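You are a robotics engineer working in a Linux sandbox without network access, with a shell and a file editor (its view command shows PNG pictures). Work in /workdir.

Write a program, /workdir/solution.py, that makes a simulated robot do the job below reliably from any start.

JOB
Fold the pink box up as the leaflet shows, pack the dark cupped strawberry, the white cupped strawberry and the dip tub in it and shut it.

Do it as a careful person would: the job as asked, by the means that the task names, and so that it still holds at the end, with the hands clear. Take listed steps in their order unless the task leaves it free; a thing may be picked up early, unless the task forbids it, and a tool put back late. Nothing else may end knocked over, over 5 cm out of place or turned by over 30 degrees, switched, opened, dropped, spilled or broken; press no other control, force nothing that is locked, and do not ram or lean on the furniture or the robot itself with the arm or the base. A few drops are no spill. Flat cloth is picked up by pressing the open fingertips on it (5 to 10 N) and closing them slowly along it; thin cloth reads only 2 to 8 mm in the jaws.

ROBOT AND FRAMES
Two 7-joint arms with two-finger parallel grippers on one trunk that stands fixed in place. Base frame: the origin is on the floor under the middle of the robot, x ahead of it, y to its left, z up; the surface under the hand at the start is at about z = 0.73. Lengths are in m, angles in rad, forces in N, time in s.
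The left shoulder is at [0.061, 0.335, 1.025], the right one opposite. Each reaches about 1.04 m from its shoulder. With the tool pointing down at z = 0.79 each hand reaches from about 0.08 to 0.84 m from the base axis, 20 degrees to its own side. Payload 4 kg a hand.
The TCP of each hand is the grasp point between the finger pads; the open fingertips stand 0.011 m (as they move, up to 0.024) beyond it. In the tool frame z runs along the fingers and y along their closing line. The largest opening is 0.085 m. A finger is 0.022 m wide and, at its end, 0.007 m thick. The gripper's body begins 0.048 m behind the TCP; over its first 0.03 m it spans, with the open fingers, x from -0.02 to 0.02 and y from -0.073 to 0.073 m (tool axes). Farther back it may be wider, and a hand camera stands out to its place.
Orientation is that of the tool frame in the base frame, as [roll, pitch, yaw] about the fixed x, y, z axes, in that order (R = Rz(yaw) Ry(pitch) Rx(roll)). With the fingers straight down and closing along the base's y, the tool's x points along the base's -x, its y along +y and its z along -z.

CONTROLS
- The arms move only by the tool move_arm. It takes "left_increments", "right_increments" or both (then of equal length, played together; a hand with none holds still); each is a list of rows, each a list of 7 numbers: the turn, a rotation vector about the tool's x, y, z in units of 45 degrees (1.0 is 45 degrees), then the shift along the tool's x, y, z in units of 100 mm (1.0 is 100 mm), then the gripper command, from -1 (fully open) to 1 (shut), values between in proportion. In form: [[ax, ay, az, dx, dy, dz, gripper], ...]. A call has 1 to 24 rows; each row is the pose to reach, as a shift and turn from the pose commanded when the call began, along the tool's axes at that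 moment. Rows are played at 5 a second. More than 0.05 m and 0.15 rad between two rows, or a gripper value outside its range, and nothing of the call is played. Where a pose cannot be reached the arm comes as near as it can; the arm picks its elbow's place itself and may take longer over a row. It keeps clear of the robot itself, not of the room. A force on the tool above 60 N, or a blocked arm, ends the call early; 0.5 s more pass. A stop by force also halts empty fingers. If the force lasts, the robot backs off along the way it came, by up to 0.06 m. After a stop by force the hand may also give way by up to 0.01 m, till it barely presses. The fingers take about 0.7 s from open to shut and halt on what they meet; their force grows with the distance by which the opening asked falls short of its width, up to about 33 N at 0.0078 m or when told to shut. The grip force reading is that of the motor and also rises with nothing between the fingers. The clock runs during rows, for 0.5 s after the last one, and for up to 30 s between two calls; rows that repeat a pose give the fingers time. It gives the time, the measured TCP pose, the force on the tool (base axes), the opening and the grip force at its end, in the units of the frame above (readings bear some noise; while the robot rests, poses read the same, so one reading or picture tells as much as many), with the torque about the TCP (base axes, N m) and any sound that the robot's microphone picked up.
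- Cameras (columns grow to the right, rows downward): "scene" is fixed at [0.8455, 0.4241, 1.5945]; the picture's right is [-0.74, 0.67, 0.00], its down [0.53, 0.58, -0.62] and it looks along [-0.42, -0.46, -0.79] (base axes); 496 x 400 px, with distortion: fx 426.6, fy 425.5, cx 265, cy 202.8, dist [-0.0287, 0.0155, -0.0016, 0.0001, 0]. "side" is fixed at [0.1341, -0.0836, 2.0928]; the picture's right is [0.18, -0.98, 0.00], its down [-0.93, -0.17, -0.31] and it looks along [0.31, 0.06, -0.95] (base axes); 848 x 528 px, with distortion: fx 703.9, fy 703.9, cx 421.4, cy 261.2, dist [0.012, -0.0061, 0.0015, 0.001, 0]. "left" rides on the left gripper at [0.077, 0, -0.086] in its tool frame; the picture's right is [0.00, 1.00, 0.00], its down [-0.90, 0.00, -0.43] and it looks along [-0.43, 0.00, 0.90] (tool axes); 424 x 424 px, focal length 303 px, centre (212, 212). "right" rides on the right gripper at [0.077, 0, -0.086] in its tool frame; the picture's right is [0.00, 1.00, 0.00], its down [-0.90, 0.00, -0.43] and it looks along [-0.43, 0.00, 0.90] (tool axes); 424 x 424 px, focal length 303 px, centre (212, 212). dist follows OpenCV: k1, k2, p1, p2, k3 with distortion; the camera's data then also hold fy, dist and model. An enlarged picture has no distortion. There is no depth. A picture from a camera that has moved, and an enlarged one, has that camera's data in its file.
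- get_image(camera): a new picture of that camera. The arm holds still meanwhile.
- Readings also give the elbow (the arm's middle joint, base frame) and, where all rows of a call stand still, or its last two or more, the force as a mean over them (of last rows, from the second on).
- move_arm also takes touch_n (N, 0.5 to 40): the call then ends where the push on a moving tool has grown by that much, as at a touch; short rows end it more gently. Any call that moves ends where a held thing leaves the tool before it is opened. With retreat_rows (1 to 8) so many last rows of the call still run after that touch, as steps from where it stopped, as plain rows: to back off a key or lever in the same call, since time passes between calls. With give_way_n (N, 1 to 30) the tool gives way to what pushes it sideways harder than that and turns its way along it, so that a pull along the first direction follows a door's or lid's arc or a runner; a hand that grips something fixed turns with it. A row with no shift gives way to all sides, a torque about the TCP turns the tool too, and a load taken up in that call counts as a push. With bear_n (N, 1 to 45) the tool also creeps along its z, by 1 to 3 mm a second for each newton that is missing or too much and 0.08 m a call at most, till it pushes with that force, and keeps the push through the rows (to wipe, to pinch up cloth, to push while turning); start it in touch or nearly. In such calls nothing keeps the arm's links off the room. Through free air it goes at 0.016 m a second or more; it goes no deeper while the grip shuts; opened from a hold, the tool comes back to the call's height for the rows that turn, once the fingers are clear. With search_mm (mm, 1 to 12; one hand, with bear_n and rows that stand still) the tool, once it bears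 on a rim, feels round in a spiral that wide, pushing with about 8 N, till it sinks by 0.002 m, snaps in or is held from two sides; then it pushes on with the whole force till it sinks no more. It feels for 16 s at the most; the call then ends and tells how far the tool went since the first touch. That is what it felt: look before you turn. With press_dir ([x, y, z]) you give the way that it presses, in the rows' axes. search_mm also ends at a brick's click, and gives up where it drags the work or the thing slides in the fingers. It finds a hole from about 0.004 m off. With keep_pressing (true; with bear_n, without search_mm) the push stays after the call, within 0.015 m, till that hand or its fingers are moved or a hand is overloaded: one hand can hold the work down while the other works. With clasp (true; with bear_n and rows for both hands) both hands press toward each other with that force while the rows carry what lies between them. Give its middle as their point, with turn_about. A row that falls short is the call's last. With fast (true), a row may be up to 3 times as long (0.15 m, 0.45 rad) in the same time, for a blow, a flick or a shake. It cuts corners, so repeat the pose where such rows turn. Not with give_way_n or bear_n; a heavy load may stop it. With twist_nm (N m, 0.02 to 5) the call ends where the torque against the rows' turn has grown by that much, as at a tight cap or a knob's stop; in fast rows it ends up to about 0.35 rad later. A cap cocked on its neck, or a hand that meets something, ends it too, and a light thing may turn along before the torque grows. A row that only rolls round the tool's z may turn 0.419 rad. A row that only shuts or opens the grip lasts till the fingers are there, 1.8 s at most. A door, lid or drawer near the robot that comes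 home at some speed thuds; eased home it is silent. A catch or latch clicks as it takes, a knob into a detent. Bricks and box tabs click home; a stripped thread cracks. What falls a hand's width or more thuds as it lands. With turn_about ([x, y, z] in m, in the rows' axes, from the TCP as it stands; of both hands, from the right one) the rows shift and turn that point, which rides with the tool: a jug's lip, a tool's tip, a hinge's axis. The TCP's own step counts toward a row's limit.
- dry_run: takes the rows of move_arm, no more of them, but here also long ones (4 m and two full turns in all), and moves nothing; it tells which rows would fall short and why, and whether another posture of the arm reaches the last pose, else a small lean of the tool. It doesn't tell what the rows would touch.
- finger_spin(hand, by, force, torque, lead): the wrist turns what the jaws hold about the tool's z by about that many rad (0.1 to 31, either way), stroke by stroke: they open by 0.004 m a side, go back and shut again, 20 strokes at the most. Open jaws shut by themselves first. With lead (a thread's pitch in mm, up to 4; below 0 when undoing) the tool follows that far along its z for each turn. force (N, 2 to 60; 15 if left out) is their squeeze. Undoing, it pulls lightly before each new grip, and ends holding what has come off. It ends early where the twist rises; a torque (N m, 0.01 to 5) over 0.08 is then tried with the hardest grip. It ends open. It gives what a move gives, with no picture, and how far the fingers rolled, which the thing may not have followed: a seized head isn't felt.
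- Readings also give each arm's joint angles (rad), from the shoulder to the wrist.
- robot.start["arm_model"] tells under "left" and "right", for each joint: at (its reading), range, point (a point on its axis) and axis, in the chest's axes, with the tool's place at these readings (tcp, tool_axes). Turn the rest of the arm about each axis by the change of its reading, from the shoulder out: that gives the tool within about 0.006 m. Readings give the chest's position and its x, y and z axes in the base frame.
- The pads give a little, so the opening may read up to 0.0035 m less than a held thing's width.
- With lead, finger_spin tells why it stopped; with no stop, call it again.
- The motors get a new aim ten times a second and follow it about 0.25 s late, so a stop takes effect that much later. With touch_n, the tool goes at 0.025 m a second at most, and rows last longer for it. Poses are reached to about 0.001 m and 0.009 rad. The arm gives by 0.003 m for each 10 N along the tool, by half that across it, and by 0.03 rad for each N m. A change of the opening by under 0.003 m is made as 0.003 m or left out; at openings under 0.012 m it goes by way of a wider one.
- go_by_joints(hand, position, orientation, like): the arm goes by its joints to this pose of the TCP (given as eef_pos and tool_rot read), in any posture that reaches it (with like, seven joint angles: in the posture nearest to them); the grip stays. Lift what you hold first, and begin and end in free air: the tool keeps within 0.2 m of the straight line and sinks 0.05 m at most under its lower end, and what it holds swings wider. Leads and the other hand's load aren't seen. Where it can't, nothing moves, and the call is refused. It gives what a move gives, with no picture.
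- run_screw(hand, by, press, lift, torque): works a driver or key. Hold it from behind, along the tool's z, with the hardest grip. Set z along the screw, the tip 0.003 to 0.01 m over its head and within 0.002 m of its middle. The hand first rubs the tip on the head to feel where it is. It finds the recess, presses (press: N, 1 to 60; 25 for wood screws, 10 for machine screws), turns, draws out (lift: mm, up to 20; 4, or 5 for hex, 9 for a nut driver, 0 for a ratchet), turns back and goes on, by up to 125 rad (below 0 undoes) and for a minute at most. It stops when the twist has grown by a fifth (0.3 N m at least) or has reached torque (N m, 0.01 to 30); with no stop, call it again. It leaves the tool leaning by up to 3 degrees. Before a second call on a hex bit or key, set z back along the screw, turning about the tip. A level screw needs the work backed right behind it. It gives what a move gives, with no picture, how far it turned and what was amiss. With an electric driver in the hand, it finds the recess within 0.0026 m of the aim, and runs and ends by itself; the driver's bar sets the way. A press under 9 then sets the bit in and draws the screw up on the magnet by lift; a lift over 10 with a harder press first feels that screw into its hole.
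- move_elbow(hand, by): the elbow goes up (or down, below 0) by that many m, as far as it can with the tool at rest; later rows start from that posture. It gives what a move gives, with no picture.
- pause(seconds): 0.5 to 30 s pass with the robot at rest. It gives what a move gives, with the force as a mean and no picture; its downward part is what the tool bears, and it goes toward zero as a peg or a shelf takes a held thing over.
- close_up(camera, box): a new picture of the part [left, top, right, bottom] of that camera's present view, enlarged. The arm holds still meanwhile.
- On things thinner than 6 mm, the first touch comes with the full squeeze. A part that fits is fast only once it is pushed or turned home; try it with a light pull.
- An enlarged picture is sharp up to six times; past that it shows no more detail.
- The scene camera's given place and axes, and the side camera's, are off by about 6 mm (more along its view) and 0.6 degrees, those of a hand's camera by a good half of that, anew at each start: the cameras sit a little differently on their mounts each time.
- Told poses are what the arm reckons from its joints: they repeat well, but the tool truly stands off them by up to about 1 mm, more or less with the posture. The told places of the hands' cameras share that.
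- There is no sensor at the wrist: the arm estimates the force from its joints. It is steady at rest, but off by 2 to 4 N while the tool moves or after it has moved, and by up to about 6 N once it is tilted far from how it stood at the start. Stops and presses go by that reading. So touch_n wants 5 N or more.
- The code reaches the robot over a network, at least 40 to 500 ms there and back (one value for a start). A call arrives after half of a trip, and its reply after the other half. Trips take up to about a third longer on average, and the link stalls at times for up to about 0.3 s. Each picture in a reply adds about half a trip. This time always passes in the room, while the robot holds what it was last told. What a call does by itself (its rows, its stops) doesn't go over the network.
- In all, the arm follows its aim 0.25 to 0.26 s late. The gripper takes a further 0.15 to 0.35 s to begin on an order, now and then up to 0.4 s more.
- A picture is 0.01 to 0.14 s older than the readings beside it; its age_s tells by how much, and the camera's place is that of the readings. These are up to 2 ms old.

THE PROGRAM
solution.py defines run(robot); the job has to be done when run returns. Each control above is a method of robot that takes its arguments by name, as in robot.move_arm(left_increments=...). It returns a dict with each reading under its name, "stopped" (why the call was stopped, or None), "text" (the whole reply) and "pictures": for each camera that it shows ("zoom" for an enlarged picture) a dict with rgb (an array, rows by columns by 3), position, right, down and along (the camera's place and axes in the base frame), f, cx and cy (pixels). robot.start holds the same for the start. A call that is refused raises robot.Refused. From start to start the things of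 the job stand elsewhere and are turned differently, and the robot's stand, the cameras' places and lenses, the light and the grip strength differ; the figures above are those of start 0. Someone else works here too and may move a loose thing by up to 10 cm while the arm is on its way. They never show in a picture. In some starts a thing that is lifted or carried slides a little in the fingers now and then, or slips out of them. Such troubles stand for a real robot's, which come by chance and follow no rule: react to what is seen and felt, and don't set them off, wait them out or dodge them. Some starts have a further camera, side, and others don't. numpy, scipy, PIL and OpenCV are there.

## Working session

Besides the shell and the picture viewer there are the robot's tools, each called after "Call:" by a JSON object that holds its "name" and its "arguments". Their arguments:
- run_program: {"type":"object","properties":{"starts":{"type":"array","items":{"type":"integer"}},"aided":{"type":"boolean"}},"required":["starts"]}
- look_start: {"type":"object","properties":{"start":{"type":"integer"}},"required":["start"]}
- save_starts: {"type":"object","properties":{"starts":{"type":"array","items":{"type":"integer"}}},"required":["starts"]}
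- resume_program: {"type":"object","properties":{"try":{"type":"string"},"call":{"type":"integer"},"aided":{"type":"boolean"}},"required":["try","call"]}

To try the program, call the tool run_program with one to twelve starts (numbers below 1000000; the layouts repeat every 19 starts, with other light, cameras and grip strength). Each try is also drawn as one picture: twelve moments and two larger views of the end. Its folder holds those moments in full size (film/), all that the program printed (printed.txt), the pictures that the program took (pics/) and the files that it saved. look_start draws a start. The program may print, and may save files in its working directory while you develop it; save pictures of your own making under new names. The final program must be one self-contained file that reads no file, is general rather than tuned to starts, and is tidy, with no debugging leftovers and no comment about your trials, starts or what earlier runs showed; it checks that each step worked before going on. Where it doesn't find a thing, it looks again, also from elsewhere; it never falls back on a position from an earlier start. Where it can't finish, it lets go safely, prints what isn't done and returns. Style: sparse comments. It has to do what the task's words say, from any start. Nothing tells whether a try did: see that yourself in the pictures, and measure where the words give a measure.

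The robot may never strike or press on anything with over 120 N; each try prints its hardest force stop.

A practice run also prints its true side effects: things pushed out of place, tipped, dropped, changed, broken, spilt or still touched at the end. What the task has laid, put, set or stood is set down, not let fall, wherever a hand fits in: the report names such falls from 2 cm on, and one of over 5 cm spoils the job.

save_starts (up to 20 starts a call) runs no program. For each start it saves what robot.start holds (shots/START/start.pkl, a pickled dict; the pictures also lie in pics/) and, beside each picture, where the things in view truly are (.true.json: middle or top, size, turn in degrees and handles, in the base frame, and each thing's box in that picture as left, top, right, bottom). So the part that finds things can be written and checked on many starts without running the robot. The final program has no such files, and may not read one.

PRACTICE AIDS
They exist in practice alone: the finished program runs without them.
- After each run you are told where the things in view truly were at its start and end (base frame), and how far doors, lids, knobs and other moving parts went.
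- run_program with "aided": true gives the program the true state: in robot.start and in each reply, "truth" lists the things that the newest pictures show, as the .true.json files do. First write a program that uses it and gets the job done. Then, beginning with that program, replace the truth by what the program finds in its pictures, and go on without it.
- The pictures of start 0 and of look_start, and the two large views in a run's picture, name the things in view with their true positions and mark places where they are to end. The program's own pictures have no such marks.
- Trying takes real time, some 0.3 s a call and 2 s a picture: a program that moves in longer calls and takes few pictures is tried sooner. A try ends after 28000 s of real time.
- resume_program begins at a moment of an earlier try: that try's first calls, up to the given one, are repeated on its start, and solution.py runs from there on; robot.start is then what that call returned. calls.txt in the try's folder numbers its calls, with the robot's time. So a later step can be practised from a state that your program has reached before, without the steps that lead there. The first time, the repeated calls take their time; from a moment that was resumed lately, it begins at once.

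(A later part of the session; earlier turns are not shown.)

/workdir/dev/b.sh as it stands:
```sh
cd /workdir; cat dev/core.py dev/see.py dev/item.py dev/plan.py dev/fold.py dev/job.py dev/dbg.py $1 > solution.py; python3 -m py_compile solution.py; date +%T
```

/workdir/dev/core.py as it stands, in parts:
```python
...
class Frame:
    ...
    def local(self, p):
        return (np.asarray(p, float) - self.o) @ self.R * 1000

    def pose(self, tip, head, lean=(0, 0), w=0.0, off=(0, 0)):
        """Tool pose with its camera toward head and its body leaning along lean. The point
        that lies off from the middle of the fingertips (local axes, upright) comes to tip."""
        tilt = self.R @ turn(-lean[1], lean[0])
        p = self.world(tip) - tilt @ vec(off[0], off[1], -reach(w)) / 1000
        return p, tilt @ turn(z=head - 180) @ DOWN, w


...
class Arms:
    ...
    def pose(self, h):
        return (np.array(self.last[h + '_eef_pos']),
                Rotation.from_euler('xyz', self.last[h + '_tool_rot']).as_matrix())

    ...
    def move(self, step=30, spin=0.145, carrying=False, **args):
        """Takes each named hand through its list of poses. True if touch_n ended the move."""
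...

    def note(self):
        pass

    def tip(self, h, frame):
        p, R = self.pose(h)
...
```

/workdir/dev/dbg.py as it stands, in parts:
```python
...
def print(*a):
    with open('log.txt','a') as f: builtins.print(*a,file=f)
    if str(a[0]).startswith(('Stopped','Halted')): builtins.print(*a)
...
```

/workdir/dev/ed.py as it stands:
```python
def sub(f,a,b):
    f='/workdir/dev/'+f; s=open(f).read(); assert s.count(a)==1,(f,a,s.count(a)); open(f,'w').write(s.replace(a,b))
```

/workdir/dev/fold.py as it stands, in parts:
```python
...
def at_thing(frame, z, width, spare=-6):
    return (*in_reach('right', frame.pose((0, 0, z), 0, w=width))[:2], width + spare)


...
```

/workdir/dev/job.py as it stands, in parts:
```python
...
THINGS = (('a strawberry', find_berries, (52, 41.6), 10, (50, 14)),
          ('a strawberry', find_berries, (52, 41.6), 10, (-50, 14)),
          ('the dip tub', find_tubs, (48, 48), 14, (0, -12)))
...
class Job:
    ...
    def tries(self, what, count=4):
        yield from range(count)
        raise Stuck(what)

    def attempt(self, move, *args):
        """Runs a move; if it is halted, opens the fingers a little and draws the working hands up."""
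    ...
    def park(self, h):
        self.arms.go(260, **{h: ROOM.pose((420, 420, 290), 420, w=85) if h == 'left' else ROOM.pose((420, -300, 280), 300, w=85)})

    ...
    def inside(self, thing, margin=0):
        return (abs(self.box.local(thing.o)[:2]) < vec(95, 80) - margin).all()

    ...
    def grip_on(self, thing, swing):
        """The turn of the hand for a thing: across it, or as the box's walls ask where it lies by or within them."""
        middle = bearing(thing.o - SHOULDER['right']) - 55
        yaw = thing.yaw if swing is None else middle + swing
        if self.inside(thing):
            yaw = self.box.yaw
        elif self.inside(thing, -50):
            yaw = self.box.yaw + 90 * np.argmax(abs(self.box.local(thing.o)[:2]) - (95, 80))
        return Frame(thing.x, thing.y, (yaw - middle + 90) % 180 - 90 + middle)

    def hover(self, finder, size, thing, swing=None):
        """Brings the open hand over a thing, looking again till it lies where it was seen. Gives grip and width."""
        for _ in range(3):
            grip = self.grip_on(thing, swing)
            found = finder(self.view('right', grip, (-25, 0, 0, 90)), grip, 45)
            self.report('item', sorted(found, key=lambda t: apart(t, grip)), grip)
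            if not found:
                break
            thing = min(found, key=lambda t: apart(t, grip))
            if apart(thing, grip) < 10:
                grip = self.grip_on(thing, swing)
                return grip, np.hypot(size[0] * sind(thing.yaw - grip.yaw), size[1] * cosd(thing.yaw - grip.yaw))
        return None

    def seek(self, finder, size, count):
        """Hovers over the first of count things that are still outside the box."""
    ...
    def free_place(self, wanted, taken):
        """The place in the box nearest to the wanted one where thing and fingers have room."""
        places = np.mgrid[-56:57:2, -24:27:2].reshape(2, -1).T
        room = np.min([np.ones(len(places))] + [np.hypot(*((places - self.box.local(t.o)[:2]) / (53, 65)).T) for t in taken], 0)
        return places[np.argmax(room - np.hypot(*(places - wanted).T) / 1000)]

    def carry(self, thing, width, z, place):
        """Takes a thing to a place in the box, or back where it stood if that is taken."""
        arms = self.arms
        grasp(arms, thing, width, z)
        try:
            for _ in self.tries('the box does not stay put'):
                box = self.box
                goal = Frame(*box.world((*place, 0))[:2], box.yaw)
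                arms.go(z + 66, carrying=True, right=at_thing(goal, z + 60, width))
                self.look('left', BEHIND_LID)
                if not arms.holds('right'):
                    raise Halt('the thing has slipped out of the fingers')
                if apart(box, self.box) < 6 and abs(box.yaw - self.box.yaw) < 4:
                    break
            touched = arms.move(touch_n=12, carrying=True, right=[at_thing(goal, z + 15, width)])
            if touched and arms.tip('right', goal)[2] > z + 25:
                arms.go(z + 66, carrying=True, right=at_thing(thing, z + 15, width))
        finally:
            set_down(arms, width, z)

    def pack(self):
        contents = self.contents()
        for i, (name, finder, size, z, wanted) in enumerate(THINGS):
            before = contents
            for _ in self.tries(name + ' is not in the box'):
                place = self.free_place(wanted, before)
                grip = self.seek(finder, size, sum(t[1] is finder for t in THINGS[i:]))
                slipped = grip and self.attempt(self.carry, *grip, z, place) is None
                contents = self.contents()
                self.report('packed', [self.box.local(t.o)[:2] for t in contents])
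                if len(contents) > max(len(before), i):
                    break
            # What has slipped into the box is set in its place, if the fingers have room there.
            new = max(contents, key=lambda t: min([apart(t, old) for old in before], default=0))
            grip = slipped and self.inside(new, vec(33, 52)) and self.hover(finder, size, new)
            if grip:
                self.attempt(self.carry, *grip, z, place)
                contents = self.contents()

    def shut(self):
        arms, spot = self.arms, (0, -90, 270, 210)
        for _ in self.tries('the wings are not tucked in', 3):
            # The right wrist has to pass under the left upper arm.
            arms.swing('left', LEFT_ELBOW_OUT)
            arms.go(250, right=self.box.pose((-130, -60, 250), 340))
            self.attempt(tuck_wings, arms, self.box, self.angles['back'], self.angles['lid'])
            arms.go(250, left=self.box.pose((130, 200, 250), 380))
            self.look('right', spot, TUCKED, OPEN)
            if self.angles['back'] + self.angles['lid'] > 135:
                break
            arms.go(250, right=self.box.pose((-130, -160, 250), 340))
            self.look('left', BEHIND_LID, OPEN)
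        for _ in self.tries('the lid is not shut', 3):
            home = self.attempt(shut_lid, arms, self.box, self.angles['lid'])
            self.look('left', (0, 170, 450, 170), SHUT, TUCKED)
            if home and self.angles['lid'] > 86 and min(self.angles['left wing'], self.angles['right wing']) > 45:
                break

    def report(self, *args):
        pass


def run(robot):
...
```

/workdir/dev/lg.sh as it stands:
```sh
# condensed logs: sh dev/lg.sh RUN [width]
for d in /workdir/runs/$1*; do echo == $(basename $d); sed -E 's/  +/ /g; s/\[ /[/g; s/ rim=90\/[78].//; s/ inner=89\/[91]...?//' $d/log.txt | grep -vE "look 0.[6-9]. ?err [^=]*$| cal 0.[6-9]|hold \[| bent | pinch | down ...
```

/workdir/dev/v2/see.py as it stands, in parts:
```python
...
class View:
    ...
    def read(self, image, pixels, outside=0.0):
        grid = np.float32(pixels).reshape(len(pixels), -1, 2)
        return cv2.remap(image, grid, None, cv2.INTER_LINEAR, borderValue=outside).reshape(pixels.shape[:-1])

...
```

```bash
cd /workdir && python3 - <<'EOF'
import sys; sys.path.insert(0,'dev')
from ed import sub
sub('job.py','''        if self.inside(thing):
            yaw = self.box.yaw
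        elif self.inside(thing, -50):''','''        if self.inside(thing, -50):''')
sub('job.py',"across it, or as the box's walls ask where it lies by or within them.","across it, or along the box's wall where it lies next to that.")
s=open('dev/job.py').read()
a=s.index('    def pack'); b=s.index('    def shut')
s=s[:a]+'''    def pack(self):
        contents = self.contents()
        for i, (name, finder, size, z, wanted) in enumerate(THINGS):
            before = len(contents)
            for _ in self.tries(name + ' is not in the box'):
                place = self.free_place(wanted, contents)
                grip = self.seek(finder, size, sum(t[1] is finder for t in THINGS[i:]))
                if grip:
                    self.attempt(self.carry, *grip, z, place)
                contents = self.contents()
                self.report('packed', [self.box.local(t.o)[:2] for t in contents])
                if len(contents) > max(before, i):
                    break

'''+s[b:]
open('dev/job.py','w').write(s)
sub('job.py','''right=at_thing(goal, z + 60, width))
''','''right=at_thing(goal, z + 60, width))
                arms.move(touch_n=12, carrying=True, right=[at_thing(goal, z + 42, width)])
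''')
sub('job.py','ROOM.pose((420, -300, 280), 300, w=85)','ROOM.pose((420, -380, 300), 300, w=85)')
sub('job.py','def hover(self, finder, size, thing, swing=None):','def hover(self, finder, size, thing, swing):')
EOF
sh dev/lg.sh 087 100 | grep -vE "item|packed| set |survey|again|tuck|guided|shut|miss|rim|pinched" | head -120
```

```text
== 087_start2851
 place 14 0 [-4. -4.] -10
75 v9 look 0.82 ls=94/94 lfe=-42/-43 lbe=-43/-43
117 v12 look 0.86 rs=93/94 rfe=-41/-42 rbe=-42/-42
149 v15 look 0.87 rs=85/85 rbe=90/92
166 v16 look 0.85 ls=86/86 lbe=91/91
202 v19 look 0.82 ls=86/86 lfe=90/92
219 v20 look 0.81 rs=85/85 rfe=90/90
227 v21 look 0.82 rs=92/92
235 v22 look 0.81 ls=92/92
 >> 303.7 heard: click, click
309 v24 look 0.86 front=89/89
375 v27 look 0.75 back=40/40 lid=8/nan
397 v28 look 0.72 back=40/40 lid=5/nan rw=46/nan
421 v29 look 0.74 back=40/40 lid=5/nan lw=48/nan
472 v30 look 0.75 back=45/45 lid=15/nan flap=78/81
Halted: the thing has slipped out of the fingers
Halted: the thing has slipped out of the fingers
 >> 613.7 stopped in row 16 (right hand): the held thing left the tool; the commanded pose is now th
 >> 619.6 stopped in row 6 (right hand): the held thing left the tool; the commanded pose is now the
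628 v49 look 0.88 MOVED [-2.5 -6. -0.6] back=91/nan lid=59/60 lw=56/90 rw=51/90
649 v50 look 0.99 back=90/nan lid=90/91 flap=78/90 lw=90/88 rw=90/88
== 087_start3802
 place 42997 90 [44. -44.] -10
54 v7 look 0.76 MOVED [33.9 -35. -6.1] 
 place 5319 29 [4. -12.] -10
68 v8 look 0.82 MOVED [5.5 -7.9 -2.9] 
 place 1059 44 [-28. -36.] -15
82 v9 look 0.80 MOVED [-12.2 -29.2 -4.6] 
 place 240 19 [-12. -20.] -15
128 v12 look 0.81 ls=95/94 lfe=-42/-44 lbe=-45/-44
177 v15 look 0.85 rs=94/94 rfe=-42/-43 rbe=-44/-43
214 v18 look 0.84 rs=86/86 rbe=91/90
234 v19 look 0.84 ls=86/86 lbe=91/92
273 v22 look 0.83 ls=87/87 lfe=90/92
293 v23 look 0.82 rs=85/86 rfe=90/92
303 v24 look 0.82 rs=92/92
312 v25 look 0.80 ls=92/92
 >> 384.9 heard: click, click
391 v27 look 0.84 front=90/90
466 v30 look 0.71 back=40/39 lid=8/nan
490 v31 look 0.82 back=40/39 lid=7/nan rw=48/nan
513 v32 look 0.76 back=39/39 lid=8/nan lw=48/nan
570 v33 look 0.75 back=46/45 lid=15/nan flap=83/81
Halted: the thing has slipped out of the fingers
 >> 722.6 stopped in row 5 (right hand): the held thing left the tool; the commanded pose is now the
734 v51 look 0.88 back=91/nan lid=59/60 lw=48/90 rw=50/89
758 v52 look 0.98 back=91/nan lid=89/90 flap=83/90 lw=90/88 rw=90/88
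== 087_start9508
 place 390 18 [28. 20.] 0
89 v9 look 0.76 ls=21/18 lfe=-0/0 lbe=-32/0
111 v10 look 0.88 ls=95/94 lfe=-43/-44 lbe=-44/-44
159 v13 look 0.86 rs=94/94 rfe=-42/-42 rbe=-43/-42
196 v16 look 0.86 rs=85/85 rbe=90/91
217 v17 look 0.84 ls=85/85 lbe=91/93
255 v20 look 0.84 ls=86/86 lfe=90/92
275 v21 look 0.82 rs=86/86 rfe=89/91
284 v22 look 0.82 rs=92/92
293 v23 look 0.82 ls=92/92
 >> 362.2 heard: click, click
368 v25 look 0.80 front=89/89
442 v28 look 0.69 back=41/41 lid=9/nan
466 v29 look 0.70 back=41/40 lid=5/nan rw=46/nan
493 v30 look 0.71 back=40/41 lid=6/nan lw=48/nan
549 v31 look 0.74 back=45/45 lid=16/nan flap=75/80
555 v32 look 0.74 flap=75/80
592 v37 look 0.74 flap=75/80
Halted: the thing has slipped out of the fingers
634 v42 look 0.76 flap=75/80
678 v49 look 0.73 flap=75/80
 >> 705.1 stopped in row 5 (left hand): the held thing left the tool; the commanded pose is now the 
715 v50 look 0.88 MOVED [-0.3 -5.6 0.4] back=91/nan lid=58/59 flap=75/80 lw=87/90 rw=86/90
740 v51 look 0.98 back=90/nan lid=89/90 flap=75/90 lw=90/88 rw=90/88
== 087_start9511
 place 0 1 [-4. -4.] 0
81 v9 look 0.80 ls=94/94 lfe=-43/-44 lbe=-45/-44
123 v12 look 0.81 rs=19/11 rfe=-3/0 rbe=-31/0
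142 v13 look 0.85 rs=93/93 rfe=-41/-42 rbe=-43/-42
176 v16 look 0.84 rs=84/84 rbe=91/91
194 v17 look 0.83 ls=86/87 lbe=91/89
229 v20 look 0.83 ls=86/86 lfe=89/92
247 v21 look 0.82 rs=85/85 rfe=90/90
255 v22 look 0.82 rs=91/92
263 v23 look 0.82 ls=92/92
 >> 365.2 heard: click, click
371 v26 look 0.79 front=89/89
439 v29 look 0.71 back=39/39 lid=9/nan
461 v30 look 0.75 back=38/39 lid=8/nan rw=50/nan
485 v31 look 0.79 back=38/39 lid=8/nan lw=48/nan
536 v32 look 0.76 back=45/45 lid=15/nan flap=79/81
Halted: the thing has slipped out of the fingers
 >> 698.4 stopped in row 6 (left hand): the held thing left the tool; the commanded pose is now the 
707 v54 look 0.90 MOVED [0.2 -9. 0.7] back=91/nan lid=58/59 lw=50/90 rw=50/89
728 v55 look 0.99 back=89/nan lid=90/91 flap=79/89 lw=90/88 rw=90/88
== 087_start9513
 place 1041 14 [-20. 20.] -5
47 v7 look 0.77 MOVED [-17.4 12.1 4.3] 
 place 70 3 [-4. 12.] -5
87 v10 look 0.81 ls=94/93 lfe=-41/-42 lbe=-43/-42
131 v13 look 0.85 rs=93/94 rfe=-42/-43 rbe=-44/-43
163 v16 look 0.83 rs=84/85 rbe=91/90
182 v17 look 0.78 ls=84/84 lbe=91/91
217 v20 look 0.83 ls=85/85 lfe=90/92
235 v21 look 0.81 rs=85/86 rfe=90/91
243 v22 look 0.81 rs=92/92
251 v23 look 0.81 ls=92/92
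 >> 316.1 heard: click, click
322 v25 look 0.77 front=89/90
389 v28 look 0.67 back=41/41 lid=8/nan
413 v29 look 0.71 back=41/41 lid=6/nan rw=46/nan
434 v30 look 0.70 back=41/41 lid=5/nan lw=48/nan
486 v31 look 0.73 back=46/45 lid=15/nan flap=82/80
620 v48 look 0.86 MOVED [-1.3 -10.3 0.3] back=89/nan lid=60/62 lw=86/90 rw=86/89
641 v49 look 0.97 back=90/nan lid=90/91 flap=82/90 lw=90/88 rw=90/88
== 087_start9516
 place 183 6 [-20. 12.] -10
81 v9 look 0.82 ls=95/94 lfe=-43/-44 lbe=-44/-44
126 v12 look 0.86 rs=93/94 rfe=-41/-42 rbe=-42/-42
161 v15 look 0.82 rs=85/85 rbe=90/92
180 v16 look 0.80 ls=87/87 lbe=91/92
```

```bash
cd /workdir && mkdir -p dev/v3 && cp dev/{core,see,item,plan,fold,job,dbg}.py dev/v3/ && python3 - <<'EOF'
import re
s=''.join(open('dev/'+f+'.py').read() for f in 'core see item plan fold job'.split())
s=s.replace('''
    def note(self):
        pass
''','').replace('''
    def report(self, *args):
        pass
''','')
s=''.join(l for l in s.splitlines(True) if not re.match(r"\s*(print\('   |self\.report\(|self\.note\(\))",l))
open('dev/final.py','w').write(s)
for i,l in enumerate(s.splitlines(),1):
    if len(l)>120: print(i,len(l),l)
print(len(s.splitlines()))
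EOF
```

```text
131 126             self.last = self.robot.move_arm(**{h + '_increments': self.increments(h, way) for h, way in part.items()}, **args)
308 124         weight = np.maximum(drop - drop.max(1, keepdims=True) / 2, 0) * (abs(np.arange(drop.shape[1]) - peak[:, None]) <= 3)
310 134         good = (drop.max(1) > 8) & (self.read(self.card, found - 3 * normal) > 0.5) & (self.read(self.card, found + 3 * normal) < 0.5)
325 126         gaps = [((view.project(frame.world(mix @ np.concatenate(faces(now, frame.local(view.eye))))) - found) * normal).sum(1)
398 141     score = 0.35 * stands_out((inside + outside) / 2 - on, inside, outside, 0.01) + 0.3 * stands_out(outside - beyond, inside, outside, 0.05)
400 127     tub, best, _ = peak(blur(score + 0.35 * stands_out(on - np.maximum(inside, outside), inside, outside, 0.008), 0.6), around)
407 124     light, body, ground, sign = blur(light, 0.8), blur(red, 2.5), blur(red, 1.2), np.where(blur(card, 1.5) > 0.5, -1.0, 1.0)
413 130         return np.clip(np.maximum((at(light, 2) - at(light, -2)) / 0.5, (at(body, -5) - at(ground, 3)) * at(sign, 5) / 0.2), 0, 1)
458 122     """How far (mm) each place, in 4 mm cells from (0, -600), lies from the nearest that is not known to be bare table."""
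468 121     """A place near the box's own with room for the fingers all round and both arms in reach; None if its own will do."""
556 126         arms.move(step=12, **{h: [pad(length * cosd(30) + 2, length * sind(50), 70), pad(length + 3, length * sind(35), 55)]})
611 124     arms.move(step=5, **{h: [pad(length + 3, low + 0.6, 3.5), pad(length + 1, low, 3.5)] + [pad(length - 5, low, 3.5)] * 2})
634 131     arms.move(step=4, **{h: [inner(-41, 42, 48), inner(-43, 32, 44), inner(-45, 24, 40), inner(-47, 13, 38), inner(-48, 3.5, 36)]})
659 121     return box.pose((u, *on_lid(wall, lid, 143.2 + r * cosd(flap), r * sind(flap))), 360, (0, 90 - wall - lid - flap), w)
681 125     arms.move(step=14, **{h: [pad(edge - push + 14 - a / 2, a) for a in range(28, 7, -4)] + [pad(edge + 10, 0, 16, 45, 60)]})
683 136     arms.move(step=10, **{h: [pad(edge - 10 - 12 * t * t, 22 * t, 6 - 7 * t, 45 + 17 * t, 60 - 20 * t) for t in np.linspace(0, 1, 14)]})
708 130         return box.pose((su * 87, *on_lid(wall, lid, s)), 360 - su * a, (0, 90 - wall - lid), w, vec(-su * cosd(a), sind(a)) * 27)
725 124     arms.move(step=16, carrying=True, **{h: [at(a) for a in np.r_[np.linspace(start, low, 18), np.linspace(low, bent, 6)]]})
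736 121         return box.pose((0, *(on_lid(wall, lid, 143.2, -1.5) - 22 * vec(sind(m), cosd(m)))), 90, (0, lean), off=(0, -11))
790 142     free = move([at(a, np.interp(a, (45, 60, 80), (19, 21, 30)), np.interp(a, (60, 80), (81, 79.5)), np.interp(a, (45, 60, 75), (70, 46, 31)))
794 150     if move([at(83, 34, 79.5, 31, 1), at(86, 38, 79.5, 31, 3), at(88, 42, 79.5, 31, 4), at(90, 46, 80, 31, 6), at(90, 49, 81, 31, 7)], 6) < free + 14:
832 124 SURVEY = ((500, -330, 270, 310), (570, -270, 340, 290), (400, -330, 250, 290), (620, -290, 290, 270), (440, -120, 310, 300))
877 130         self.arms.go(260, **{h: ROOM.pose((420, 420, 290), 420, w=85) if h == 'left' else ROOM.pose((420, -380, 300), 300, w=85)})
919 138                 fits += [measure(view, place, expected, guess) for place in (self.box, fit([view], rough, expected, spans=(16, 8, 4))[0])]
956 136         for h, sv, end, held in (('left', 1, 'back', ((0, -40), (0, -25), BEHIND)), ('right', -1, 'front', ((0, 32), (0, 25), BEFORE))):
982 129             home = self.attempt(press_rim, self.arms, self.box, 'right') or self.attempt(press_rim, self.arms, self.box, 'right')
1021 121         known = [t for t in find_berries(view, self.box, 76, 0.55) + find_tubs(view, self.box, 76) if self.inside(t, 20)]
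1025 122         """The things outside the box that show at the same place from two viewpoints, as prints on the leaflet do not."""
1068 128         room = np.min([np.ones(len(places))] + [np.hypot(*((places - self.box.local(t.o)[:2]) / (53, 65)).T) for t in taken], 0)
1127 153     steps = [('find the blank', job.find_blank), ('make room', job.make_room), ('raise the sides', job.raise_sides), ('turn the ears in', job.turn_ears),
1128 125              ('lock the front wall', job.lock_front), ('raise the lid', job.open_lid), ('fold wings and flap', job.fold_lid),
1138
```

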